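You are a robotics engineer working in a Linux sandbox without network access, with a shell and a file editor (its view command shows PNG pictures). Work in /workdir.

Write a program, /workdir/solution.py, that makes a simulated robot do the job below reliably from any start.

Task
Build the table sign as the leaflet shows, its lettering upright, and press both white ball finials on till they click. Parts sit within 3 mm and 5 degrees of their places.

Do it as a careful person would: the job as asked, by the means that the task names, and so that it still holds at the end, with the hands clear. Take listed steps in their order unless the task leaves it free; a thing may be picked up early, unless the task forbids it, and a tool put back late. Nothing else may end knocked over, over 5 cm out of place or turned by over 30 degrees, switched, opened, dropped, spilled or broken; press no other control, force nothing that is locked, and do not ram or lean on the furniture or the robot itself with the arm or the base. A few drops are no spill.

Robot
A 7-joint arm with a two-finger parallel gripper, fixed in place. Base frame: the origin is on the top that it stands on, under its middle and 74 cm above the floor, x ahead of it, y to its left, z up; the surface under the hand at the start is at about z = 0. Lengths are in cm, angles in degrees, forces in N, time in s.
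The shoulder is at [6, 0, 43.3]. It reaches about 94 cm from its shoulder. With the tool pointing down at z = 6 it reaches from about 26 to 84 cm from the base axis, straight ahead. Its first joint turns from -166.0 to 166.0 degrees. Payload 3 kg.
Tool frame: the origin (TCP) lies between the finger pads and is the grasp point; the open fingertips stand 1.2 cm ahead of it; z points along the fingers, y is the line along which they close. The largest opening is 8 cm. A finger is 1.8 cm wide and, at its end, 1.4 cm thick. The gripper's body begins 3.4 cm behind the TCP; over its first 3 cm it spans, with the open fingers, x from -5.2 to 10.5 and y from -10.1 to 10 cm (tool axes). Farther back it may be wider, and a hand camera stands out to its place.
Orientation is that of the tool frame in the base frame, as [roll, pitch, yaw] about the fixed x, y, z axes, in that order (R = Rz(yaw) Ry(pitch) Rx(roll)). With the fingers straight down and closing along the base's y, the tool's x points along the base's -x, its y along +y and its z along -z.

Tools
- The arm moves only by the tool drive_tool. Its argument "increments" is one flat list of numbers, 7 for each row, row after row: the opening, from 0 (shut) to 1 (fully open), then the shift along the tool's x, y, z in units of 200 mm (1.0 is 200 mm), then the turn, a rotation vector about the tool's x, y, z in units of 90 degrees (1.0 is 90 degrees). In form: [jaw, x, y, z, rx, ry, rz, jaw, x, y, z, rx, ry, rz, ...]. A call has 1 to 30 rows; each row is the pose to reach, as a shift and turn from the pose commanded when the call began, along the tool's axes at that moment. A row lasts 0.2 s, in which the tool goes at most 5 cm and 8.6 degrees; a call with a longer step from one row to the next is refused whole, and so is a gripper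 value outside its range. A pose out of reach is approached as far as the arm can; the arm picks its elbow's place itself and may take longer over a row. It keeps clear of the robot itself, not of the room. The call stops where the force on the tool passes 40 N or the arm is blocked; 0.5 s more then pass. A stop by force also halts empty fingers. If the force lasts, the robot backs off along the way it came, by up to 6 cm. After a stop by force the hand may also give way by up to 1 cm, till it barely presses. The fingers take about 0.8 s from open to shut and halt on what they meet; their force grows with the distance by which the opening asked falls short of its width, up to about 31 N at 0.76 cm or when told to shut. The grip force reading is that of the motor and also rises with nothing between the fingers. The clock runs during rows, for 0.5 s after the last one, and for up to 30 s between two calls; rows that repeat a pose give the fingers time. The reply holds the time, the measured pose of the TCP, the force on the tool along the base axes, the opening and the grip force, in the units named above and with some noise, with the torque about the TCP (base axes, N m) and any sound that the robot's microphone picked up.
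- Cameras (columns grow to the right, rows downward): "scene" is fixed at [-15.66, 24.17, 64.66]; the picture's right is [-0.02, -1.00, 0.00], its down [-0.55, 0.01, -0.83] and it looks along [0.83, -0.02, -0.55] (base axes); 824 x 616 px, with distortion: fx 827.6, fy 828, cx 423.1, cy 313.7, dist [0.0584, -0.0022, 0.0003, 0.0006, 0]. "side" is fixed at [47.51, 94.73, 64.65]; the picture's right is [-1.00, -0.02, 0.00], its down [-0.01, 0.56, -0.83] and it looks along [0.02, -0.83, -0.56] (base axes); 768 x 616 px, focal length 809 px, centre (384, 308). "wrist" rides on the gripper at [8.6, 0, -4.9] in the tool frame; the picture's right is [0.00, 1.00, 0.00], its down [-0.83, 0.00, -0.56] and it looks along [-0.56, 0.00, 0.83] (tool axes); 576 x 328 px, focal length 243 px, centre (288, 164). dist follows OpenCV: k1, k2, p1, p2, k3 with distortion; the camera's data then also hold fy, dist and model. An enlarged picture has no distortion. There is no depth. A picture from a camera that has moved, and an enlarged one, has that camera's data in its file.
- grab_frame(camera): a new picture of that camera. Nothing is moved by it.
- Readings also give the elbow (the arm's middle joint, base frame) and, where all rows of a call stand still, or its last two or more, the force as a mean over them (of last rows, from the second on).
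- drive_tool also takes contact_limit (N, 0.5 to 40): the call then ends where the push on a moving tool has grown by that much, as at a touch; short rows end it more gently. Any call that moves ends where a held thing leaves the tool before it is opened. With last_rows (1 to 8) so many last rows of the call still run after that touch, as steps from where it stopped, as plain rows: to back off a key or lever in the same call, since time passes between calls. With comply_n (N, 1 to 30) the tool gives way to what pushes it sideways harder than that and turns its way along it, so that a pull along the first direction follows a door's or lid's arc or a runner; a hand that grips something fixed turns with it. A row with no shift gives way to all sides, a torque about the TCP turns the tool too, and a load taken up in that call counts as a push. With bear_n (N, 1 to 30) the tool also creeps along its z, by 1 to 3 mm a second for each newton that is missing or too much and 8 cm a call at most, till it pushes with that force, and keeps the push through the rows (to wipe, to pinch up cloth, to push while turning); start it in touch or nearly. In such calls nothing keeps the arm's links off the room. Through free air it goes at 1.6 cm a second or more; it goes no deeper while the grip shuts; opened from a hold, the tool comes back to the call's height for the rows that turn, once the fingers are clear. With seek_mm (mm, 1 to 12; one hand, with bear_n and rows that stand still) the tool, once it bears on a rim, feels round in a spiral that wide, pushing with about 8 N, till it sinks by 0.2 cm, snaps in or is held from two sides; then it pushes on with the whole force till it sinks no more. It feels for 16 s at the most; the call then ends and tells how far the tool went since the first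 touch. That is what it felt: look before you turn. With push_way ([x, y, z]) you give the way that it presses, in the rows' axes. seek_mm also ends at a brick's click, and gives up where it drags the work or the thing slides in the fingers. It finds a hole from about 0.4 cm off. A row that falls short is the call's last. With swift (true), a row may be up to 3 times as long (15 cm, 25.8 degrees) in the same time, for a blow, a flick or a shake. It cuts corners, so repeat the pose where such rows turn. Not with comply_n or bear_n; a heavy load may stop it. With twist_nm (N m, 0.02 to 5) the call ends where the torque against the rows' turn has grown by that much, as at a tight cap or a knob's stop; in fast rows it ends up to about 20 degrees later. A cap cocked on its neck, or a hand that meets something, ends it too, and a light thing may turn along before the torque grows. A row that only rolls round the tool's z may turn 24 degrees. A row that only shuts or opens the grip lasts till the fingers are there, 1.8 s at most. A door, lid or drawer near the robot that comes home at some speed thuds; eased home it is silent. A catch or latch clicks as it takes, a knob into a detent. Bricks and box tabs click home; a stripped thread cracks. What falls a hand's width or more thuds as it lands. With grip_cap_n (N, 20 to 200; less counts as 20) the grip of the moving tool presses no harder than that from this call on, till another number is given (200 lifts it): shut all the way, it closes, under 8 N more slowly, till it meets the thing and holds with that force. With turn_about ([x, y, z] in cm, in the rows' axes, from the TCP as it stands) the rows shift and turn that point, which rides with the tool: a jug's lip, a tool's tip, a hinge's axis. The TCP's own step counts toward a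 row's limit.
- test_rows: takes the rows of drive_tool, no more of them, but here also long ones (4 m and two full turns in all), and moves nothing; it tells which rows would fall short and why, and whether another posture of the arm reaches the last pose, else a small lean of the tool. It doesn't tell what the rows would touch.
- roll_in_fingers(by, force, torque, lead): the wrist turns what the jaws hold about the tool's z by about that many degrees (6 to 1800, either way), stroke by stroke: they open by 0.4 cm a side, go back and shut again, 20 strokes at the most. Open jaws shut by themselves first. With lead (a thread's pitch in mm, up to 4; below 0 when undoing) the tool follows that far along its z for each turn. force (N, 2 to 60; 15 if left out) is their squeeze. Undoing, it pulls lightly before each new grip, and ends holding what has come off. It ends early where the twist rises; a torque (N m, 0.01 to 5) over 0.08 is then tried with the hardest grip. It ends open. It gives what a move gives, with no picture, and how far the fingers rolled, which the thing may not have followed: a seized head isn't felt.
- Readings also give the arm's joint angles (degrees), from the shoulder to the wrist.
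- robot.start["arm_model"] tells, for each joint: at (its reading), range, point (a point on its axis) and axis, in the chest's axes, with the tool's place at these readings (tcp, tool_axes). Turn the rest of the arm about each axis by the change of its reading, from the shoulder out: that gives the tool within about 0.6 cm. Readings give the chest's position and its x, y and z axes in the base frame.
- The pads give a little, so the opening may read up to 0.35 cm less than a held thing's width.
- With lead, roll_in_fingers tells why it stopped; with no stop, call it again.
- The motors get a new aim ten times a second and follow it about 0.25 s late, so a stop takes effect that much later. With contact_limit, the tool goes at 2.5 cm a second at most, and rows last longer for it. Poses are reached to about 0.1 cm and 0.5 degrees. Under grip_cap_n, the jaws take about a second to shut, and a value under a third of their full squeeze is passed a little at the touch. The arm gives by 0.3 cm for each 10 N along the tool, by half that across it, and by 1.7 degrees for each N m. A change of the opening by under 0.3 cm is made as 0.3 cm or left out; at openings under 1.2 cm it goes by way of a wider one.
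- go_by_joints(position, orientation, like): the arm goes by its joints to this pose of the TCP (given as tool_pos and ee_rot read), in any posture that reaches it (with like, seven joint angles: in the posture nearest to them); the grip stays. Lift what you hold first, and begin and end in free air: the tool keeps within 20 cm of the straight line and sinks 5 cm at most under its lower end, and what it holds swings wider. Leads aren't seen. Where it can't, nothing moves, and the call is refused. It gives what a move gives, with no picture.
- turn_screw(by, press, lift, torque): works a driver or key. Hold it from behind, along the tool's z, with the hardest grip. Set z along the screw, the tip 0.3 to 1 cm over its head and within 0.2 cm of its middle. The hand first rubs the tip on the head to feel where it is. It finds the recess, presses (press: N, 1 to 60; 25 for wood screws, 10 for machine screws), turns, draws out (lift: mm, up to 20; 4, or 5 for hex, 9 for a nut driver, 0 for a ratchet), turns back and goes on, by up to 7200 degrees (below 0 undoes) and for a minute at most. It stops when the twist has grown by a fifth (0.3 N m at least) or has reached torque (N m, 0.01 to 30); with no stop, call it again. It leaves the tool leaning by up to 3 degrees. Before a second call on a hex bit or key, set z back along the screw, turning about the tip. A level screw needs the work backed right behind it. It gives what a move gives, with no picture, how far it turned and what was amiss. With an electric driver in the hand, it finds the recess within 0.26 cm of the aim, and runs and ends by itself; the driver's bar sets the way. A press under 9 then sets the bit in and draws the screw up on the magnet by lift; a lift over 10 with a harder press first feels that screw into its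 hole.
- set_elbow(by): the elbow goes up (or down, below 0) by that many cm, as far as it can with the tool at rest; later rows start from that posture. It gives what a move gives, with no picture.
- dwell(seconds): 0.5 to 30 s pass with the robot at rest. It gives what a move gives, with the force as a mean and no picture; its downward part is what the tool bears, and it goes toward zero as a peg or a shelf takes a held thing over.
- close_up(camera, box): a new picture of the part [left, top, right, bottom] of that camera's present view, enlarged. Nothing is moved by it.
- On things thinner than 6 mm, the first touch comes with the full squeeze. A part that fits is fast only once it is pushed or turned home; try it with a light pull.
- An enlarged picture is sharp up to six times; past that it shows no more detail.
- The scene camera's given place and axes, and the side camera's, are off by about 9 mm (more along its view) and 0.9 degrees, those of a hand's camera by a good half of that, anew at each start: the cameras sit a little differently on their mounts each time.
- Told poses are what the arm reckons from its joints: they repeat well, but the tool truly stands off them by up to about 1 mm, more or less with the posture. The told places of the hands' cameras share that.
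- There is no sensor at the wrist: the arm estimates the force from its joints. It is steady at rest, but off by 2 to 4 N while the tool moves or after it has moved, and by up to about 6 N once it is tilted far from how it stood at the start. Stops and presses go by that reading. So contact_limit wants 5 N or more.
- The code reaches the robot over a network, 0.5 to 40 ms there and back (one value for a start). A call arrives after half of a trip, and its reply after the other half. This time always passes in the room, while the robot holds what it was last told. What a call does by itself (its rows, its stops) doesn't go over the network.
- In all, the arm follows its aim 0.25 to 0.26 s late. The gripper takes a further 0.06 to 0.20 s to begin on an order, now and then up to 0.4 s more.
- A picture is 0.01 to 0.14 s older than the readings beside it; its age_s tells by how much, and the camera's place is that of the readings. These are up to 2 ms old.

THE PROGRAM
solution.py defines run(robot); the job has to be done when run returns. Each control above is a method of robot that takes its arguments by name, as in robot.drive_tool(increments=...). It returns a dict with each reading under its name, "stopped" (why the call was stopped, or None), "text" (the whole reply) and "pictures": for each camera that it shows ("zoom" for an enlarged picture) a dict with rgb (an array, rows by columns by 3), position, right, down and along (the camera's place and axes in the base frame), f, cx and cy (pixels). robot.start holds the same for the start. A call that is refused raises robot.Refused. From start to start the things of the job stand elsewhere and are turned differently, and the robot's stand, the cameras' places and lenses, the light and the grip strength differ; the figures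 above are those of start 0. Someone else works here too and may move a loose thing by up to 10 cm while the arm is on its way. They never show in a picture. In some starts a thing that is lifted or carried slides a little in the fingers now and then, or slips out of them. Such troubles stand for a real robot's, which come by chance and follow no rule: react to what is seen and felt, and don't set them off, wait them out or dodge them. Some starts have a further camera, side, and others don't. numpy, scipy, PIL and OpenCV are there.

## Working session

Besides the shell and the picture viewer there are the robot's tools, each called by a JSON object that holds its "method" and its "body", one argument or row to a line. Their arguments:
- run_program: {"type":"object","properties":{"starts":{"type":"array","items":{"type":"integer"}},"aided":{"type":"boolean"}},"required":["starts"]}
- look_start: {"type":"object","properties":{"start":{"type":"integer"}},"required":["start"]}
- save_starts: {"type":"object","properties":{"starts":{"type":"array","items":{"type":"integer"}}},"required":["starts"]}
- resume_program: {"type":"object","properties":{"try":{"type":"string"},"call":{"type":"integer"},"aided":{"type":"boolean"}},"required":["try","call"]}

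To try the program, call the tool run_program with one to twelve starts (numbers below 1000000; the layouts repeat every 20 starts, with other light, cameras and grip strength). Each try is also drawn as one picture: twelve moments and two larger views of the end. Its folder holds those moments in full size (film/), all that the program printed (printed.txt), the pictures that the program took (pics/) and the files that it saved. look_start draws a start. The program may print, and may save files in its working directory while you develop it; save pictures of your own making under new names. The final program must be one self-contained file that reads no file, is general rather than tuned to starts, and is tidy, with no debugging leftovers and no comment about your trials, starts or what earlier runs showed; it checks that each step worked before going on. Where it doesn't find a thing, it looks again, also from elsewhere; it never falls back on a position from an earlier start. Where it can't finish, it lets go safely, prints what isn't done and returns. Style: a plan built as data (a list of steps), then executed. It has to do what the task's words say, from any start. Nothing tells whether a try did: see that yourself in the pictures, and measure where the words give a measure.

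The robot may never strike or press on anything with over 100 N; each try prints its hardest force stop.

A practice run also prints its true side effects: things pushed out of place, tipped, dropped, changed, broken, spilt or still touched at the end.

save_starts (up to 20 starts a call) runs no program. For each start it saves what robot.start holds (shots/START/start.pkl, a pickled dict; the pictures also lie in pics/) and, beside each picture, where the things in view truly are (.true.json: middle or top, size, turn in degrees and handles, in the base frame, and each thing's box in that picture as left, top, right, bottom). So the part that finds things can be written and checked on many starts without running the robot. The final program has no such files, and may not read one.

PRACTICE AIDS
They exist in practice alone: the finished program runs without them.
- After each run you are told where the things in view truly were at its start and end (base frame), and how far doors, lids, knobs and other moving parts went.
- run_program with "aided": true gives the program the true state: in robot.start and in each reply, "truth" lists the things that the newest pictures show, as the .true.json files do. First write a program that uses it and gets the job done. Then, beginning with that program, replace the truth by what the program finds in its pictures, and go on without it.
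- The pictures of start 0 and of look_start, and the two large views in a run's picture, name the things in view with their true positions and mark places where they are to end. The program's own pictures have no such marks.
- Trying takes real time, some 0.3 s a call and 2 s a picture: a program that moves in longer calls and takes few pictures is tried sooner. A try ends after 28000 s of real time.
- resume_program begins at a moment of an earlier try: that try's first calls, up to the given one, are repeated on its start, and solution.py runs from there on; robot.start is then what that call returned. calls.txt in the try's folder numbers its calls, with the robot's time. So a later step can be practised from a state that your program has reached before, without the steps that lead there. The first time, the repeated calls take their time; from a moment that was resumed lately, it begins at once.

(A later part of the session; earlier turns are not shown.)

```bash
cd /workdir && cat src/e_hand.py src/f_vision.py src/fa_spot.py
```

```text
# ---------------------------------------------------------------- moving the hand

def line(start, goal, step, turn=7.5):
    """Evenly spaced poses after start, the last of them goal."""
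    move = inverse(start) @ goal
    shift, spin = move[:3, 3], turn_of(move)
    count = int(max(1, np.ceil(norm(shift) / step), np.ceil(norm(spin) / turn)))
    return [start @ pose(shift * k / count, spin * k / count) for k in range(1, count + 1)]


class Hand:
    """Drives the tool and keeps the newest readings. aim is the pose that was last commanded."""

    def __init__(self, robot):
        self.robot, self.clicks = robot, 0
        self.read(robot.start)
        self.aim = self.tool
        self.jaw = min(self.opening / MAX_OPENING, 1.0)

    def read(self, reply):
        self.tool = pose(reply["tool_pos"])
        self.tool[:3, :3] = Rotation.from_euler("xyz", reply["ee_rot"], degrees=True).as_matrix()
        self.joints = np.array(reply["joint angles"], float)
        self.opening = reply["gripper_width"]
        self.stopped = reply["stopped"]
        sounds = [line for line in reply["text"].splitlines() if line.startswith("heard")]
        self.clicks += any("snap" in line or "click" in line for line in sounds)
        debug("   t", reply["t"], "p", reply["tool_pos"], "F", reply["contact_force"], "w", self.opening, "q", self.joints.round().astype(int).tolist(), [l for l in reply["text"].split("\n") if not l.startswith(("t:", "tool_pos", "ee_rot", "contact_force", "torque", "gripper_", "joint", "elbow", "chest", "mean f"))] or "")  # DEBUG

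    def drive(self, poses, **options):
        """Goes through the poses, one row each. Tells whether the hand got to the last one."""
        while poses:
            steps = [inverse(self.aim) @ p for p in poses[:30]]
            steps = list(itertools.takewhile(lambda s: norm(turn_of(s)) < 165, steps))
            rows = [[self.jaw, *(s[:3, 3] / 20), *(turn_of(s) / 90)] for s in steps]
            self.read(self.robot.drive_tool(increments=np.ravel(rows).tolist(), **options))
            self.aim, poses = poses[len(steps) - 1], poses[len(steps):]
            lag = inverse(self.aim) @ self.tool
            if self.stopped or norm(lag[:3, 3]) > 1.5 or norm(turn_of(lag)) > 4:
                self.aim = self.tool
                return False
        return True

    def go(self, goal, step=3.0, **options):
        return self.drive(line(self.aim, goal, step), **options)

    def feel(self, goal, step=0.5, limit=8):
        """Goes to the goal unless something pushes back first."""
        return self.go(goal, step, contact_limit=limit)

    def set_opening(self, width):
        self.jaw = min(width / MAX_OPENING, 1.0)
        self.drive([self.aim] * 4)

    def rest(self):
        """Lets the arm come to rest in free air; later moves start from where it then stands."""
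        self.read(self.robot.dwell(seconds=0.5))
        self.aim = self.tool

    def swing(self, goal, joints):
        """Goes to the goal by the joints, ending in the posture nearest to the given one."""
        angles = Rotation.from_matrix(goal[:3, :3]).as_euler("xyz", degrees=True)
        try:
            self.read(self.robot.go_by_joints(position=goal[:3, 3].tolist(), orientation=angles.tolist(), like=joints.tolist()))
        except self.robot.Refused:
            return False
        self.rest()
        return True


# ---------------------------------------------------------------- pictures

def camera_pose(picture):
    frame = pose(picture["position"])
    axes = np.array([picture["right"], picture["down"], picture["along"]]).T
    frame[:3, :3] = Rotation.from_matrix(axes).as_matrix()
    return frame


def sample(image, pixels):
    """The image's values at pixel positions of shape (rows, columns, 2)."""
    grid = (pixels - 0.5).astype(np.float32)
    return cv2.remap(image, grid[..., 0], grid[..., 1], cv2.INTER_LINEAR, borderMode=cv2.BORDER_CONSTANT)


def doubled(normals):
    """Directions as doubled angles, so that opposite ones are equal."""
    x, y = normals.T
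    return np.c_[x * x - y * y, 2 * x * y]


class View:
    """A picture, the pose of its camera, and where the hand was."""

    def __init__(self, picture, frame, tool, opening):
        self.rgb = picture["rgb"]
        self.size = np.array(self.rgb.shape[1::-1])
        self.focus = np.array([picture["f"], picture.get("fy", picture["f"])])
        self.centre = np.array([picture["cx"], picture["cy"]])
        self.barrel = picture.get("dist", (0.0, 0.0))[:2]
        self.frame, self.tool, self.opening = frame, tool, opening
        self.eye = frame[:3, 3]

    def project(self, points):
        local = (points - self.eye) @ self.frame[:3, :3]
        plane = local[..., :2] / np.maximum(local[..., 2:], 1e-3)
        square = np.minimum((plane ** 2).sum(-1, keepdims=True), 2)
        return self.centre + self.focus * plane * (1 + self.barrel[0] * square + self.barrel[1] * square ** 2)

    def shows(self, pixels, border=0):
        return ((pixels > border) & (pixels < self.size - border)).all(-1)

    def tones(self):
        return cv2.GaussianBlur(np.sqrt(self.rgb.astype(np.float32) + 4), (0, 0), 0.9)

    def warmth(self):
        """High on everything white or wooden, low on the table and on what is dark."""
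        return 2 * np.log(self.tones[..., 0]) - 0.8 * np.log(self.tones[..., 2])

    def tint(self):
        """Red against blue, whatever the brightness."""
        return 2 * np.log(self.tones[..., 0] / self.tones[..., 2])

    def tint_at(self, points):
        """The tint where points of shape (rows, columns, 3) show; not a number where they are out of view."""
        pixels = self.project(points)
        return np.where(self.shows(pixels, 1), sample(self.tint, pixels), np.nan)

    def grain(self):
        """The gradient that noise alone gives."""
        return float(np.median(norm(self.tones[:, 2:] - self.tones[:, :-2]))) + 0.01

    def directions(self):
        """Edge directions as doubled angles, of length near 1 on any clear edge."""
        dx, dy = (cv2.Sobel(self.tones, cv2.CV_32F, *axis, scale=0.25) for axis in ((1, 0), (0, 1)))
        xx, yy, xy = (dx * dx).sum(2), (dy * dy).sum(2), (dx * dy).sum(2)
        level = cv2.dilate(xx + yy, np.ones((5, 5))) + (4 * self.grain) ** 2
        return np.dstack([(xx - yy) / level, 2 * xy / level])

    def edges_near(self, pixels, normals, reach):
        """How far along each normal the nearest clear edge lies, and how clear it is."""
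        offsets = np.arange(-reach - 2, reach + 3)
        across = pixels[:, None] + offsets[:, None] * normals[:, None]
        along = normals[:, None, ::-1] * (1, -1)
        profile = np.mean([sample(self.tones, across + k * along) for k in (-1.5, 0, 1.5)], axis=0)
        slope = norm(profile[:, 2:] - profile[:, :-2])
        before, here, after = slope[:, :-2], slope[:, 1:-1], slope[:, 2:]
        offsets = offsets[2:-2]
        peaks = np.where((here >= before) & (here >= after), here, 0)
        best = np.arange(len(pixels)), np.argmax(peaks * np.exp(-(offsets / reach) ** 2 * 1.5), axis=1)
        fine = 0.5 * (before - after)[best] / np.minimum((before - 2 * here + after)[best], -1e-6)
        gaps = offsets[best[1]] + np.clip(fine, -1, 1)
        found = sample(self.directions, across[best[0], best[1] + 2][None])[0]
        parallel = (unit(found) * doubled(normals)).sum(1) > 0.6
        return gaps, parallel * np.clip(peaks[best] / self.grain / 2.5 - 0.6, 0, 1)


# ---------------------------------------------------------------- fitting a shape's edges to pictures

class Part:
    """A shape and its pose: in the base frame, or in the tool frame while it is held. home is where it last stood."""

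    def __init__(self, name, shape, frame, held=False):
        self.name, self.shape, self.frame, self.held = name, shape, frame, held
        self.home, self.mounted = frame, False

    def at(self, tool):
        return tool @ self.frame if self.held else self.frame

    def middle(self):
        return carry(self.frame, self.shape.middle)

    def hides(self, eye, points, margin):
        back = inverse(self.frame)
        return self.shape.hides(carry(back, eye), carry(back, points), margin)


Match = namedtuple("Match", "change quality count")
"""A change of pose, the share of the visible edge points that pictures then confirm, and how many there are."""


def fingers(opening, shapes=FINGERS):
    return [Part("finger", shapes[side], pose((0, side * opening / 2, 0)), held=True) for side in (-1, 1)]


def trace(parts, change, pivot, view, blockers):
    """The parts' visible edge points in a view: pixels, normals, and pixel rates for a shift and a turn."""
    parent = view.tool if parts[0].held else np.eye(4)
    placed = [(part.shape, parent @ change @ part.frame) for part in parts]
    points, tangents = [], []
    for shape, frame in placed:
        keep = shape.facing(carry(inverse(frame), view.eye))
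        points.append(carry(frame, shape.points[keep]))
        tangents.append(shape.tangents[keep] @ frame[:3, :3].T)
    points, tangents = np.vstack(points), np.vstack(tangents)
    keep = view.shows(view.project(points), 4)
    points, tangents = points[keep], tangents[keep]
    hiders = [(*item, -0.01) for item in placed] + [(p.shape, p.at(view.tool), 0.06) for p in blockers]
    for shape, frame, margin in hiders:
        back = inverse(frame)
        keep = ~shape.hides(carry(back, view.eye), carry(back, points), margin)
        points, tangents = points[keep], tangents[keep]
    pixels = view.project(points)
    along = view.project(points + 0.01 * tangents) - pixels
    arm = points - carry(parent, pivot)
    moves = [axis + 0 * arm for axis in parent[:3, :3].T]
    moves += [np.radians(np.cross(axis, arm)) for axis in parent[:3, :3].T]
    rates = np.stack([(view.project(points + 0.01 * move) - pixels) * 100 for move in moves], axis=-1)
    stretch = np.sqrt(norm(along) / max(norm(along).max(initial=0), 1e-9))
    return pixels, unit(along)[:, ::-1] * (1, -1), rates, stretch


def nudge(pivot, step):
    return pose(pivot + step[:3], step[3:]) @ pose(-pivot)


def align(traces, views, spread, random):
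    """The shift and turn, within the spread, that lays the traced edges on edges of the same direction."""
    middle, scatter = np.zeros(6), np.diag(spread ** 2)
    best = middle
    for _ in range(7):
        tries = random.multivariate_normal(middle, scatter, 1500)
        tries[0] = best
        score, count = np.zeros(len(tries)), 1e-9
        for (pixels, normals, rates, weight), view in zip(traces, views):
            if len(pixels) < 3:
                continue
            pick = random.permutation(len(pixels))[:160]
            moved = pixels[pick] + np.einsum("nij,kj->kni", rates[pick], tries)
            sway = np.median(np.einsum("kni,ni->kn", moved - pixels[pick], normals[pick]).std(0))
            blur = np.clip(sway / 5, 0.8, 12)
            found = sample(cv2.GaussianBlur(view.directions, (0, 0), blur), moved) * (1 + blur / 2)
            score += (found * doubled(normals[pick])).sum(-1) @ weight[pick]
            count += weight[pick].sum()
        score = score / count - 0.004 * ((tries / spread) ** 2).sum(1)
        elite = tries[np.argsort(-score)[:40]]
        best, middle = elite[0], elite[:10].mean(0)
        scatter = 0.8 * np.cov(elite.T) + 0.1 * scatter
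    return best


def fit(parts, views, spread, blockers, pivot, search=True):
    """Fits parts, as one rigid body, to the edges in the views.

    spread tells how far it may be off: along and about the axes of the frame that it is given in.
    Without search, only the edges right beside its own are tried, which is quick.
    """
    spread = np.array(spread, float)
    pivot = np.array(pivot, float)

    def traced(total):
        return [trace(parts, nudge(pivot, total), pivot + total[:3], view, blockers) for view in views]

    def refine(total):
        for reach in (7, 5, 4, 3, 3):
            rows = [(np.einsum("ni,nij->nj", normals, rates), *view.edges_near(pixels, normals, reach), weight,
                     norm(rates[:, 0, :3]))
                    for (pixels, normals, rates, weight), view in zip(traced(total), views) if len(pixels)]
            if sum(len(row[0]) for row in rows) < 20:
                return Match(np.zeros(6), 0.0, 0.0)
            rates, gaps, clear, weight, scale = (np.concatenate(column) for column in zip(*rows))
            step = np.zeros(6)
            for _ in range(5):
                left = gaps - rates @ step
                trust = 0.3 * weight * clear / (1 + (left / (reach / 4)) ** 2)
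                square = (rates.T * trust) @ rates + np.diag(spread ** -2)
                step = np.linalg.solve(square, (rates.T * trust) @ gaps - total / spread ** 2)
            total = total + step
        confirmed = np.minimum(3 * clear, 1) / (1 + (left / np.clip(0.025 * scale, 1.3, 2.5)) ** 4)
        return Match(total, np.average(confirmed, weights=weight), weight.sum())

    random = np.random.default_rng(0)
    best = refine(np.zeros(6))
    for anew in (True, False, True, False) if search else ():
        middle = np.zeros(6) if anew else best.change
        guess = middle + align(traced(middle), views, spread if anew else spread / 3, random)
        best = max(best, refine(guess), key=lambda match: match.quality)
        if best.quality > 0.85:
            break
    return best._replace(change=nudge(pivot, best.change))


# ---------------------------------------------------------------- spotting things in wide pictures

Pattern = namedtuple("Pattern", "outlines cell yaws shade", defaults=["warmth"])
"""Level outlines, each a height and corners; the search's steps; the shade that is higher on the outlines' left."""


def oblong(length, width, x=0.0):
    return np.array([(1, 1), (-1, 1), (-1, -1), (1, -1), (1, 1)]) * (length / 2, width / 2) + (x, 0)


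PATTERNS = {
    "foot": Pattern([(FOOT_TOP, oblong(20, 8)), (FOOT_TOP, oblong(2.56, 0.52)[::-1])]
                    + [(FOOT_TOP, oblong(1.44, 1.24, x)[::-1]) for x in (-SOCKET_X, SOCKET_X)], 0.4, range(0, 180, 4)),
    "rack": Pattern([(RACK_TOP, oblong(13, 6))], 0.4, range(0, 180, 5)),
    "easel": Pattern([(EASEL_TOP, oblong(15, 4.45))], 0.4, range(0, 180, 5)),
    "finial": Pattern([(BALL_MIDDLE, lathe([(1.2, 0)])[np.arange(25) % 24, :2])], 0.25, [0]),
    "leaflet": Pattern([(0.35, [(-21, -8), (-21, -9.65), (21, -9.65), (21, -8)]), (26.45, [(21, 5.5), (-21, 5.5)])]
                       + [(z, [(x, y - x / 7), (x, y + x / 7)]) for z, y in ((7, -5.8), (18, 0.6)) for x in (-21, 21)],
                       0.7, range(0, 360, 3)),
}


def slopes(views, grid, height, shade):
    """Which way a shade rises, on a level plane as the views show it."""
    points = np.dstack([grid, np.full(grid.shape[:2], height)])
    total = np.zeros(grid.shape, np.float32)
    for view in views:
        pixels = view.project(points)
        plane = cv2.GaussianBlur(sample(getattr(view, shade), pixels), (0, 0), 0.7)
        slope = np.dstack([cv2.Sobel(plane, cv2.CV_32F, *axis, scale=0.25) for axis in ((1, 0), (0, 1))])
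        seen = cv2.erode(view.shows(pixels, 2).astype(np.uint8), np.ones((7, 7)))
        total += slope * (seen / (norm(slope) + 0.08))[..., None]
    return total / len(views)


def spot(pattern, views, middle, radius):
    """Yields the poses where the pattern's outlines fit best, each with its score."""
    steps = np.arange(-radius, radius, pattern.cell)
    grid = np.dstack(np.meshgrid(steps, steps)) + middle[:2]
    strokes = {}
    for height, corners in pattern.outlines:
        for a, b in zip(np.array(corners, float), corners[1:]):
            count = int(np.ceil(2 * norm(b - a) / pattern.cell))
            left = np.array([a[1] - b[1], b[0] - a[0]]) / count
            strokes.setdefault(height, []).extend((a + (k + 0.5) / count * (b - a), left) for k in range(count))
    strokes = {height: np.array(rows) for height, rows in strokes.items()}
    length = sum(norm(rows[:, 1]).sum() for rows in strokes.values())
    maps = {height: cv2.split(slopes(views, grid, height, pattern.shade)) for height in strokes}
    best, turns = np.full(grid.shape[:2], -1.0), np.zeros(grid.shape[:2])
    for yaw in pattern.yaws:
        score = 0
        for height, rows in strokes.items():
            points, normals = (rows @ flat(0, 0, 0, yaw)[:2, :2].T).transpose(1, 0, 2)
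            cells = np.round(points / pattern.cell).astype(int)
            half = np.abs(cells).max()
            for image, weights in zip(maps[height], normals.T):
                kernel = np.zeros((2 * half + 1, 2 * half + 1), np.float32)
                np.add.at(kernel, (half + cells[:, 1], half + cells[:, 0]), weights / length)
                score = score + cv2.filter2D(image, -1, kernel, borderType=cv2.BORDER_CONSTANT)
        turns[score > best] = yaw
        best = np.maximum(best, score)
    while best.max() > 0.15:
        cell = np.unravel_index(best.argmax(), best.shape)
        yield flat(*grid[cell], 0, turns[cell]), best[cell]
        best[norm(grid - grid[cell]) < 7 * pattern.cell] = 0


def blocked(eye, points, parts):
    """Which points have one of the parts between them and the eye."""
    return np.any([part.hides(eye, points, 0.3) for part in parts], axis=0)


def fallen_posts(views, middle):
    """The middle and the direction of whatever looks most like a post that lies flat, or with one end on something."""
    found = []
    for height, slope in ((1.1, 0), (4.0, 0), (2.7, 14), (4.0, 28)):
        axis = pose(turn=(0, -slope, 0))[:3, 0]
        half = np.array([(0, -1.25), (6.8, -1.25), (6.8, 1.25), (0, 1.25)]) * (axis[0], 1)
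        pattern = Pattern([(height + 3.4 * end * axis[2], end * half) for end in (1, -1)], 0.4, range(0, 360, 6), "tint")
        for frame, score in itertools.islice(spot(pattern, views, middle, 30), 2):
            found.append((score, carry(frame, UP * height), frame[:3, :3] @ axis))
    return [lead for score, *lead in sorted(found, key=lambda lead: -lead[0]) if score > 0.4]


def post_guesses(middle, axis):
    """The poses of a post that lies along an axis, with either end first."""
    turns = [flat(*middle, heading(way)) @ pose(turn=(0, np.degrees(np.arccos(way[2])), 0)) for way in (axis, -axis)]
    return [turn @ flat(0, 0, -POST_TOP / 2, roll) for turn in turns for roll in range(0, 360, 45)]


def ball_guesses(middle):
    """The poses in which a finial may have come to rest."""
    turns = [(0, 0), (0, 180), *itertools.product(range(0, 360, 20), (55, 80, 101, 126, 147))]
    return [flat(*middle, yaw) @ pose(turn=(0, lean, 0)) @ pose(-UP * BALL_MIDDLE) for yaw, lean in turns]
```

```bash
cd /workdir && cat src/g_eyes.py src/h_space.py src/i_scout.py
```

```text
# ---------------------------------------------------------------- the cameras

class Eyes:
    """Takes pictures. mount is what the wrist camera truly sits off its told place, in the tool frame."""

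    def __init__(self, robot, hand):
        self.robot, self.hand = robot, hand
        self.first = robot.start["pictures"]
        self.seat = inverse(hand.tool) @ camera_pose(self.first["wrist"])
        self.mount = np.eye(4)

    def view(self, camera, picture, tool=None):
        frame = camera_pose(picture)
        if camera == "wrist":
            tool = frame @ inverse(self.seat) if tool is None else tool
            frame = tool @ self.mount @ self.seat
        view = View(picture, frame, self.hand.tool if tool is None else tool, self.hand.opening)
        view.camera, view.picture = camera, picture  # DEBUG
        return view

    def expected(self, camera="wrist", tool=None):
        """The view that the camera has now, or would have from the given tool pose, without a new picture."""
        return self.view(camera, self.first[camera], self.hand.tool if tool is None else tool)

    def whole(self, camera="wrist"):
        return logged(self.view(camera, self.robot.grab_frame(camera=camera)["pictures"][camera]))

    def close(self, points, slack, camera="wrist"):
        """An enlarged picture of the points and slack cm around them, or None where they are out of view."""
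        wide = self.expected(camera)
        pixels = wide.project(points)
        inside = wide.shows(pixels)
        if not inside.any():
            return None
        pad = slack * wide.focus[0] / norm(points[inside] - wide.eye).mean()
        pixels = np.clip(pixels, 0, wide.size)
        low, high = pixels.min(0) - pad, pixels.max(0) + pad
        half = wide.size / 2 * np.clip(((high - low) / wide.size).max(), 1 / 6, 0.95)
        middle = np.clip((low + high) / 2, half, wide.size - half)
        window = np.r_[middle - half, middle + half].astype(int).tolist()
        return logged(self.view(camera, self.robot.close_up(camera=camera, box=window)["pictures"]["zoom"]))


# ---------------------------------------------------------------- finding room for the arm

def upright_tool(position, yaw, tilt=0.0):
    """Fingers down, the camera toward yaw; a tilt swings the fingers toward the camera's side."""
    return flat(*position, yaw) @ pose(turn=(180, 0, 0)) @ pose(turn=(0, tilt, 0))


def between(stops, step):
    """Postures from the first stop through all others, at most step degrees apart."""
    stops = np.array(stops, float)
    return np.vstack([np.linspace(a, b, int(np.abs(b - a).max() / step) + 2)[1:] for a, b in zip(stops, stops[1:])])


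def balls_of(part):
    """A held part as balls in the tool frame."""
    points = part.shape.points[::max(1, len(part.shape.points) // 60)]
    return np.c_[carry(part.frame, points), np.full(len(points), 0.3)]


class Space:
    """Knows what stands where, and how much room a posture leaves."""

    MARGIN = 17.0

    def __init__(self, arm):
        self.arm = arm
        self.parts = [Part("plinth", PLINTH, np.eye(4)), Part("mast", MAST, np.eye(4))]
        self.sites = []
        self.random, self.setbacks = np.random.default_rng(0), 0

    def standing(self):
        return [part for part in self.parts if not part.held]

    def fence(self):
        """The arm stays near the robot and the places of the job: walls may stand beyond."""
        ring = lathe([(self.MARGIN, 0)])[:, :2]
        sites = np.vstack([self.arm.base[:2] + 0.7 * ring, *self.sites])
        return ConvexHull((sites[:, None] + ring).reshape(-1, 2)).equations

    def widen(self):
        """Takes in the places where parts now lie, a little more of them after each setback."""
        middle = np.mean(self.sites, axis=0)
        points = [part.middle()[:2] for part in self.standing() if part.name in KINDS]
        self.sites += [point + (10 - 2 * self.setbacks) * unit(middle - point) for point in points]

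    def room(self, joints, opening, target=None, load=None):
        """The least gap in each posture. The fingers may touch the target."""
        tools, points, _ = self.arm.chain(joints)
        balls = hand_balls(opening) if load is None else np.vstack([hand_balls(opening), balls_of(load)])
        centres = np.einsum("nij,bj->nbi", tools[:, :3, :3], balls[:, :3]) + tools[:, None, :3, 3]
        links = [points[:, 4] + share * (points[:, 3] - points[:, 4]) for share in (0, 0.25, 0.5)]
        links.append(tools[:, :3, 3] - 22 * tools[:, :3, 2])
        centres = np.concatenate([centres, np.stack(links, axis=1)], axis=1)
        radii = np.r_[balls[:, 3], np.full(len(links), 7.0)]
        bulky = np.r_[(balls[:, 2] < -4) & (balls[:, 3] > 1), np.ones(len(links), bool)]
        fence = self.fence()
        gaps = np.minimum(centres[..., 2], -(centres[..., :2] @ fence[:, :2].T + fence[:, 2]).max(-1)) - radii
        if target is not None:
            gaps[:, ~bulky] = np.inf
        for part in self.standing():
            local = carry(inverse(part.frame), centres)
            near = (norm(local - part.shape.middle) - radii < part.shape.radius + 4) & (bulky | (part is not target))
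            gaps[near] = np.minimum(gaps[near], part.shape.distance(local[near]) - (near * radii)[near])
        return gaps.min(1)

    def chance(self, count):
        """Small random costs after setbacks, so that a way that failed is not chosen again and again."""
        return self.random.uniform(0, 2 * self.setbacks, count)

    def costs(self, tools, opening, target=None):
        """A cost for each way of doing something, given as a short run of tool poses. After setbacks, tighter ones count."""
        total, joints = np.zeros(len(tools)), None
        for poses in np.swapaxes(tools, 0, 1):
            joints, miss = self.arm.solve(poses, joints)
            cost = self.arm.strain(joints, miss)
            fine = cost < 1000
            gap = self.room(joints[fine], opening, target) if fine.any() else np.zeros(0)
            cost[fine] += 8 * np.maximum(1 - gap / 3, 0) ** 2 + np.where(gap < 0.25 - 0.07 * self.setbacks, 500, 0)
            total = np.maximum(total, cost)
        return total + self.chance(len(total))

    def hidden(self, cameras, point, target=None):
        """From which of the camera poses other things hide the point."""
        others = [part for part in self.standing() if part is not target]
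        return blocked(point, np.array(cameras)[:, :3, 3], others)

    def ascent(self, joints, tool, height):
        """Postures that take the tool straight up to the height."""
        rise = height - tool[2, 3]
        lifts = [raised(tool, rise * share) for share in (0.35, 0.7, 1)]
        return [joints, *(self.arm.solve(lifts, joints)[0] if rise > 0.5 else ())]

    def chord(self, one, two):
        """Postures between two others that keep the tool on a straight line."""
        joints = np.linspace(one, two, 5)
        tools = self.arm.chain(joints)[0]
        tools[:, :3, 3] = np.linspace(tools[0, :3, 3], tools[-1, :3, 3], 5)
        return list(self.arm.solve(tools, joints)[0][1:-1])

    def route(self, start, tool, goal, opening, load):
        """Tool poses that lead from the posture start to the pose goal, over everything in between, if any do."""
        end, _ = self.arm.solve([goal])
        hang = 1.5 if load is None else max(1.5, tool[2, 3] - carry(load.at(tool), load.shape.corners)[:, 2].min())
        near = norm(goal[:2, 3] - tool[:2, 3]) < 4 and np.abs(end[0] - start).max() < 60
        best = None
        for level, straight in itertools.product(([0] if near else []) + [20, 25, 30, 36], (False, True)):
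            out, back = self.ascent(start, tool, level + hang), self.ascent(end[0], goal, level + hang)
            stops = out + (self.chord(out[-1], back[-1]) if straight else []) + back[::-1]
            joints = between(stops, 1.0)
            gaps = self.room(np.vstack([start, joints[::2], end]), opening, load=load)
            lack = min(2.5, gaps[0] - 0.3, gaps[-1] - 0.3) - gaps.min()
            if best is None or lack < best[0]:
                best = lack, gaps.min(), joints
            if lack <= 0:
                break
        debug("route level", level, "lack %.1f gap %.1f" % best[:2], end.round().tolist())  # DEBUG
        if best[0] > 0 and best[1] < 0.5:
            return []
        return thinned([tool, *self.arm.chain(best[2])[0][:-1], goal])


def thinned(path):
    """Keeps as few poses of a dense path as the rows allow, closer together at both ends."""
    lengths = [max(norm(m[:3, 3]) / 3.6, norm(turn_of(m)) / 6.8) for m in map(lambda a, b: inverse(a) @ b, path, path[1:])]
    marks = np.r_[0, np.cumsum(lengths) + 1e-6 * np.arange(1, len(path))]
    count = int(np.ceil(marks[-1])) + 2
    speeds = np.minimum(1, 0.4 * np.minimum(np.arange(1, count + 1), np.arange(count, 0, -1)))
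    poses = []
    for index in np.interp(np.cumsum(speeds) / speeds.sum() * marks[-1], marks, np.arange(len(path))):
        k = min(int(index), len(path) - 2)
        move = inverse(path[k]) @ path[k + 1]
        poses.append(path[k] @ pose(move[:3, 3] * (index - k), turn_of(move) * (index - k)))
    return poses


# ---------------------------------------------------------------- getting about and looking

SURVEY_HEIGHT, SIDE_VIEW_HEIGHT = 42.0, 34.0
FEASIBLE = 100.0
"""Costs below this are within the arm's reach and keep clear of everything."""


def on_table(shift, turn):
    """The spread of a thing that stands level at a known height."""
    return shift, shift, 0.02, 0.01, 0.01, turn


class Scout:
    """Moves the arm about in free air, and finds and measures things."""

    def __init__(self, robot):
        self.hand, self.arm = Hand(robot), Arm(robot.start)
        self.eyes, self.space = Eyes(robot, self.hand), Space(self.arm)
        self.space.sites.append(self.hand.tool[:2, 3])
        self.bearing = heading(self.hand.tool[:3, 3] - self.arm.base)
        self.overviews, self.missing = [], []

    def named(self, name):
        return [part for part in self.space.parts if part.name == name]

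    def load(self):
        return next((part for part in self.space.parts if part.held), None)

    def sign(self):
        return self.named("foot") + [part for part in self.space.parts if part.mounted]

    def lose(self, part):
        """Notes that a part has to be looked for, near where it was last thought to be."""
        part.frame, part.held, part.mounted = part.at(self.hand.tool), False, False
        self.space.parts.remove(part)
        self.missing.append(part)

    def check_grip(self):
        part = self.load()
        if part and self.hand.opening < BOARD_THICKNESS / 2:
            self.lose(part)
            raise Trouble(f"the {part.name} is not in the fingers")

    def rise(self, height):
        if self.hand.tool[2, 3] < height - 1:
            self.hand.go(raised(self.hand.aim, height - self.hand.aim[2, 3]))
        self.hand.rest()

    def unfold(self):
        """Brings the elbow on top, which the planned postures count on.

        An arm that reaches round the stand's mast gets past it by standing up straight.
        """
        def swing(joints):
            return self.hand.swing(self.arm.chain(joints[None])[0][0], joints)

        self.rise(SURVEY_HEIGHT)
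        end = self.arm.solve([self.vantage(self.bearing, 38)])[0][0]
        if not swing(end):
            turn, lean, twist = self.hand.joints[:3]
            tall = [(*shoulder, 15, 0, 20, 0) for shoulder in ((turn, lean, twist), (turn, -5, twist), (end[0], -5, 0))]
            if not all(swing(joints) for joints in between([self.hand.joints, *tall, end], 30)):
                raise Trouble("the arm cannot get its elbow on top")

    def travel(self, goal):
        """Goes to the goal through free air; where that fails, once more by way of the middle of the workplace."""
        hand = self.hand
        for tried in range(2):
            if tried or abs(np.sin(np.radians(hand.joints[1])) * hand.joints[2]) > 25:
                self.unfold()
            route = self.space.route(hand.joints, hand.aim, goal, hand.opening, self.load())
            if not route:
                continue
            there, stopped = hand.drive(route), hand.stopped
            hand.rest()
            self.check_grip()
            if there:
                hand.go(goal)
                return hand.rest()
            if stopped and "force" in stopped:
                raise Trouble("the arm met something on its way")
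        raise Trouble("there is no free way for the arm")

    def visit(self, goal):
        """Goes to a pose that is only one of several to look from. Tells whether the arm got there."""
        try:
            self.travel(goal)
        except Trouble:
            return False
        return True

    def pictures(self, part, *spots, slack=0.7):
        """Enlarged pictures of some spots on a part, or of all of it."""
        frame = part.at(self.hand.tool)
        TAG[0] = part.name + ("-held" if part.held else "")  # DEBUG
        views = [self.eyes.close(carry(frame, spot), slack) for spot in spots or [part.shape.corners]]
        return [view for view in views if view]

    def compare(self, parts, views, spread, search=True):
        others = [part for part in self.space.parts if part not in parts] + fingers(self.hand.opening)
        match = fit(parts, views, spread, others, (0, 0, 0.4) if parts[0].held else parts[0].middle(), search)
        search and debug("fit", [p.name for p in parts], "held" * parts[0].held, "q %.2f" % match.quality, np.round((match.change @ parts[0].frame - parts[0].frame)[:3, 3], 2), np.round(turn_of(match.change), 1), "->", show((self.hand.tool if parts[0].held else np.eye(4)) @ match.change @ parts[0].frame), "n%d L%d" % (match.count, len(LOG)))  # DEBUG
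        return match

    def measure(self, parts, views, spread, least=0.6):
        """Moves the parts to where the views show them. Tells whether they do show them."""
        match = self.compare(parts, views, spread)
        if match.quality >= least:
            for part in parts:
                part.frame = match.change @ part.frame
        return match.quality >= least

    def calibrate(self):
        """Learns how the wrist camera sits, from its view of the fingers."""
        hand, eyes = self.hand, self.eyes
        hand.set_opening(MAX_OPENING)
        eyes.mount = np.eye(4)
        views = [view for finger in fingers(hand.opening) for view in self.pictures(finger, finger.shape.solids[0], slack=0.5)]
        match = fit(fingers(hand.opening, FINGER_LINES), views, (0.6, 0.4, 0.6, 0.5, 0.5, 0.5), (), eyes.seat[:3, 3])
        debug("mount q", match.quality)  # DEBUG
        eyes.mount = inverse(match.change)
        return match.quality > 0.8

    def vantage(self, bearing, radius, turn=0, tilt=10):
        """A high pose from which the wrist camera looks outward over the table."""
        bearing = np.clip(bearing, -112, 112)
        outward = flat(0, 0, 0, bearing)[:3, 0]
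        self.space.sites.append((self.arm.base + (radius - 4) * outward)[:2])
        return upright_tool(self.arm.base + radius * outward + UP * SURVEY_HEIGHT, bearing + 180 + turn, tilt)

    def overhead(self, point, turn=0):
        """A high pose from which the wrist camera looks down at a point."""
        way = point[:2] - self.arm.base[:2]
        return self.vantage(heading(way), np.clip(norm(way) - 4, 30, 64), turn, 22)

    def tour(self, near=None):
        """Moves from one vantage to the next and yields the view from each."""
        def stops():
            if near is not None:
                yield from (self.overhead(near, turn) for turn in (0, 80, -80))
            yield from (self.vantage(self.bearing + aside, 38, -aside / 2) for aside in (0, -28, 28))
            for part in self.named("rack") + self.named("easel") + self.named("foot"):
                yield from (self.overhead(part.middle(), turn) for turn in (70, -70))
            yield from (self.vantage(self.bearing + aside, 34) for aside in (-60, 60, -100, 100))

        for goal in stops():
            if self.space.costs([[goal]], self.hand.opening)[0] < FEASIBLE and self.visit(goal):
                TAG[0] = "wide"  # DEBUG
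                yield self.eyes.whole()

    def around(self, point, take):
        """Aims the camera at a point from three sides, and returns the views that take gives there."""
        yaws, tilts = np.array(list(itertools.product(range(0, 360, 20), (-6, 6, 20)))).T
        tools = []
        for yaw, tilt in zip(yaws, tilts):
            camera = upright_tool((0, 0, 0), yaw, tilt) @ self.eyes.seat
            eye = point + camera[:3, 2] * (SIDE_VIEW_HEIGHT - point[2]) / camera[2, 2]
            tools.append(upright_tool(eye - camera[:3, 3], yaw, tilt))
        costs = self.space.costs([[tool] for tool in tools], self.hand.opening) + tilts / 3
        costs += 40 * self.space.hidden([tool @ self.eyes.seat for tool in tools], point)
        views = []
        while len(views) < 3 and costs.min() < FEASIBLE:
            best = costs.argmin()
            if self.visit(tools[best]):
                TAG[0] = "around"  # DEBUG
                views.append(take())
                costs += 30 * np.maximum(1 - np.abs(wrap(yaws - yaws[best])) / 110, 0)
            costs[best] = np.inf
        return views

    def spots(self, name, view, least, moved=()):
        """The likeliest places of a thing in a view, leaving out those where something else is known to be."""
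        others = [part for part in self.space.standing() if part not in moved]
        found = spot(PATTERNS[name], [view], self.arm.base, 92)
        for frame, score in itertools.islice(found, 8):
            top = carry(frame, UP[None] * PATTERNS[name].outlines[0][0])
            if score > least and not any(part.hides(view.eye, top, 0)[0] for part in others):
                debug("spot", name, show(frame), round(score, 2))  # DEBUG
                yield frame

    def sightings(self, name, view, least):
        """Yields what looks like a thing in the view from where the hand stands, and also in an enlarged picture."""
        for frame in itertools.islice(self.spots(name, view, 0.62 if name == "finial" else 0.45), 3):
            parts = [Part(label, shape, frame @ place) for label, shape, place in GROUPS[name]]
            points = np.vstack([carry(part.frame, part.shape.corners) for part in parts])
            if view.shows(view.project(points)).mean() > 0.6:
                views = [self.eyes.close(points, 1.5)]
                if self.measure(parts, views, on_table(0.4, 0.01 if name == "finial" else 2.5), least):
                    yield parts, views

    def recognise(self, name, view):
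        """Takes note of one more thing of a kind, if the view shows one."""
        for parts, views in self.sightings(name, view, 0.7):
            self.space.parts += parts
            self.space.sites.append(parts[0].middle()[:2])
            for post in parts[1:] if name == "rack" else ():
                self.check_groove(post, views)
            return True
        return False

    def check_groove(self, post, views):
        """Turns the post round if the views fit that better. Tells whether it did."""
        ways = [post.frame, post.frame @ flat(0, 0, 0, 180)]
        qualities = []
        for post.frame in ways:
            qualities.append(self.compare([post], views, on_table(0.1, 0.5)).quality)
        turned = qualities[1] > qualities[0]
        post.frame = ways[int(turned)]
        return turned

    def find_leaflets(self, views):
        for frame, _ in itertools.islice(spot(PATTERNS["leaflet"], views, self.arm.base, 115), 4):
            leaflet = Part("leaflet", LEAFLET, frame)
            if self.measure([leaflet], views, on_table(1.2, 2), 0.55):
                if all(norm((leaflet.frame - other.frame)[:2, 3]) > 20 for other in self.named("leaflet")):
                    self.space.parts.append(leaflet)

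    def survey(self):
        """Finds the foot, both stands with what they hold, and the leaflets."""
        scene = self.eyes.whole("scene")
        sight = scene.eye - scene.frame[:3, 2] * scene.eye[2] / scene.frame[2, 2]
        foot = next(self.spots("foot", scene, 0.58), pose(sight))
        self.bearing = heading(foot[:3, 3] - self.arm.base)
        self.unfold()
        self.overviews, unseen = [], ["fingers"]
        for view in self.tour():
            if not self.overviews:
                if not self.calibrate():
                    continue
                view = self.eyes.whole()
            self.overviews.append(view)
            unseen = [name for name in ("foot", "rack", "easel") if not (self.named(name) or self.recognise(name, view))]
            if len(self.overviews) >= 3 and not unseen:
                self.find_leaflets(self.overviews)
                if self.named("leaflet") or len(self.overviews) > 6:
                    return
        raise Trouble(f"the {' and the '.join(unseen or ['leaflet'])} could not be seen")

    def find_finials(self):
        for view in itertools.chain([self.eyes.whole()], self.tour()):
            self.overviews.append(view)
            while len(self.named("finial")) < 2 and self.recognise("finial", view):
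                pass
            if len(self.named("finial")) == 2:
                return
        raise Trouble("not both finials could be seen")

    def find_sign(self):
        """Finds the foot, with all that it carries, after it was moved."""
        sign = self.sign()
        old = [part.frame for part in sign]
        for view in self.tour(sign[0].middle()):
            for frame in itertools.islice(self.spots("foot", view, 0.4, sign), 2):
                if frame[:3, 0] @ old[0][:3, 0] < 0:
                    frame = frame @ flat(0, 0, 0, 180)
                for part, was in zip(sign, old):
                    part.frame = frame @ inverse(old[0]) @ was
                if self.measure(sign, self.pictures(sign[0], slack=2), on_table(0.4, 2.5), 0.7):
                    return self.space.sites.append(frame[:2, 3])
                for part, was in zip(sign, old):
                    part.frame = was
        raise Trouble("the foot could not be found again")

    def table_tint(self):
        """The tint of the table, from where it shows close round the foot and the stands."""
        steps = np.arange(-10, 11, 2.0)
        points = np.vstack([carry(self.named(name)[0].frame, box(steps, steps, [0])) for name in ("foot", "rack", "easel")])
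        tints = [view.tint_at(points[None])[0][~blocked(view.eye, points, self.space.standing())] for view in self.overviews]
        return np.nanmedian(np.concatenate(tints))

    def leads(self, part, likely):
        """Yields sets of guesses at the pose of a missing part, each set about one place: the likely poses first."""
        near = part.middle()
        yield from ([frame] for frame in likely if norm((carry(frame, part.shape.middle) - near)[:2]) < 5)
        if part.name == "finial":
            for view in self.tour(near):
                middles = [parts[0].middle() for parts, _ in self.sightings("finial", view, 0.45)]
                yield from map(ball_guesses, middles)
        if part.name == "post":
            for aside in (np.zeros(3), *lathe([(18, 0)])[::6]):
                middle = near * (1, 1, 0) + aside + 3 * UP
                views = self.around(middle, self.eyes.whole)
                yield from itertools.starmap(post_guesses, fallen_posts(views, middle) if len(views) > 1 else ())

    def register(self, part, views):
        """Takes out each view's small error of aim, so that all show the part where it is thought to be."""
        for view in views:
            change = self.compare([part], [view], on_table(0.3, 0.01)).change
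            view.centre = view.centre + view.project(carry(change, part.middle())) - view.project(part.middle())

    def examine(self, part, guesses):
        """Looks at a place from three sides, and gives the part the pose that explains most of the edges there."""
        def rate(guess, spread, search):
            match = self.compare([guess], views, spread, search)
            guess.frame = match.change @ guess.frame
            return (match.quality - 0.45) * match.count, match.quality

        guesses = [Part(part.name, part.shape, frame) for frame in guesses]
        points = np.vstack([carry(guess.frame, part.shape.corners) for guess in guesses])
        views = self.around(guesses[0].middle(), lambda: self.eyes.close(points, 1.5))
        if part.name == "finial":
            self.register(guesses[0], views)
            guesses.sort(key=lambda guess: rate(guess, (0.06, 0.06, 0.06, 6, 6, 6), False))
        else:
            guesses.sort(key=lambda guess: rate(guess, (1, 1, 1, 5, 5, 8), True))
        ratings = {}
        for guess in guesses[-3:]:
            self.register(guess, views)
            ratings[guess] = rate(guess, (0.05, 0.05, 0.05, 3, 3, 3), True)
        best = max(ratings, key=ratings.get)
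        debug("EXAMINED", part.name, "q %.2f" % ratings[best][1], best.middle().round(2), "lean %.0f" % lean_of(best.frame), [(round(lean_of(g.frame)), round(r[0])) for g, r in ratings.items()], truth(part.name))  # DEBUG
        if ratings[best][1] >= 0.7:
            part.frame = best.frame
        return ratings[best][1] >= 0.7
```

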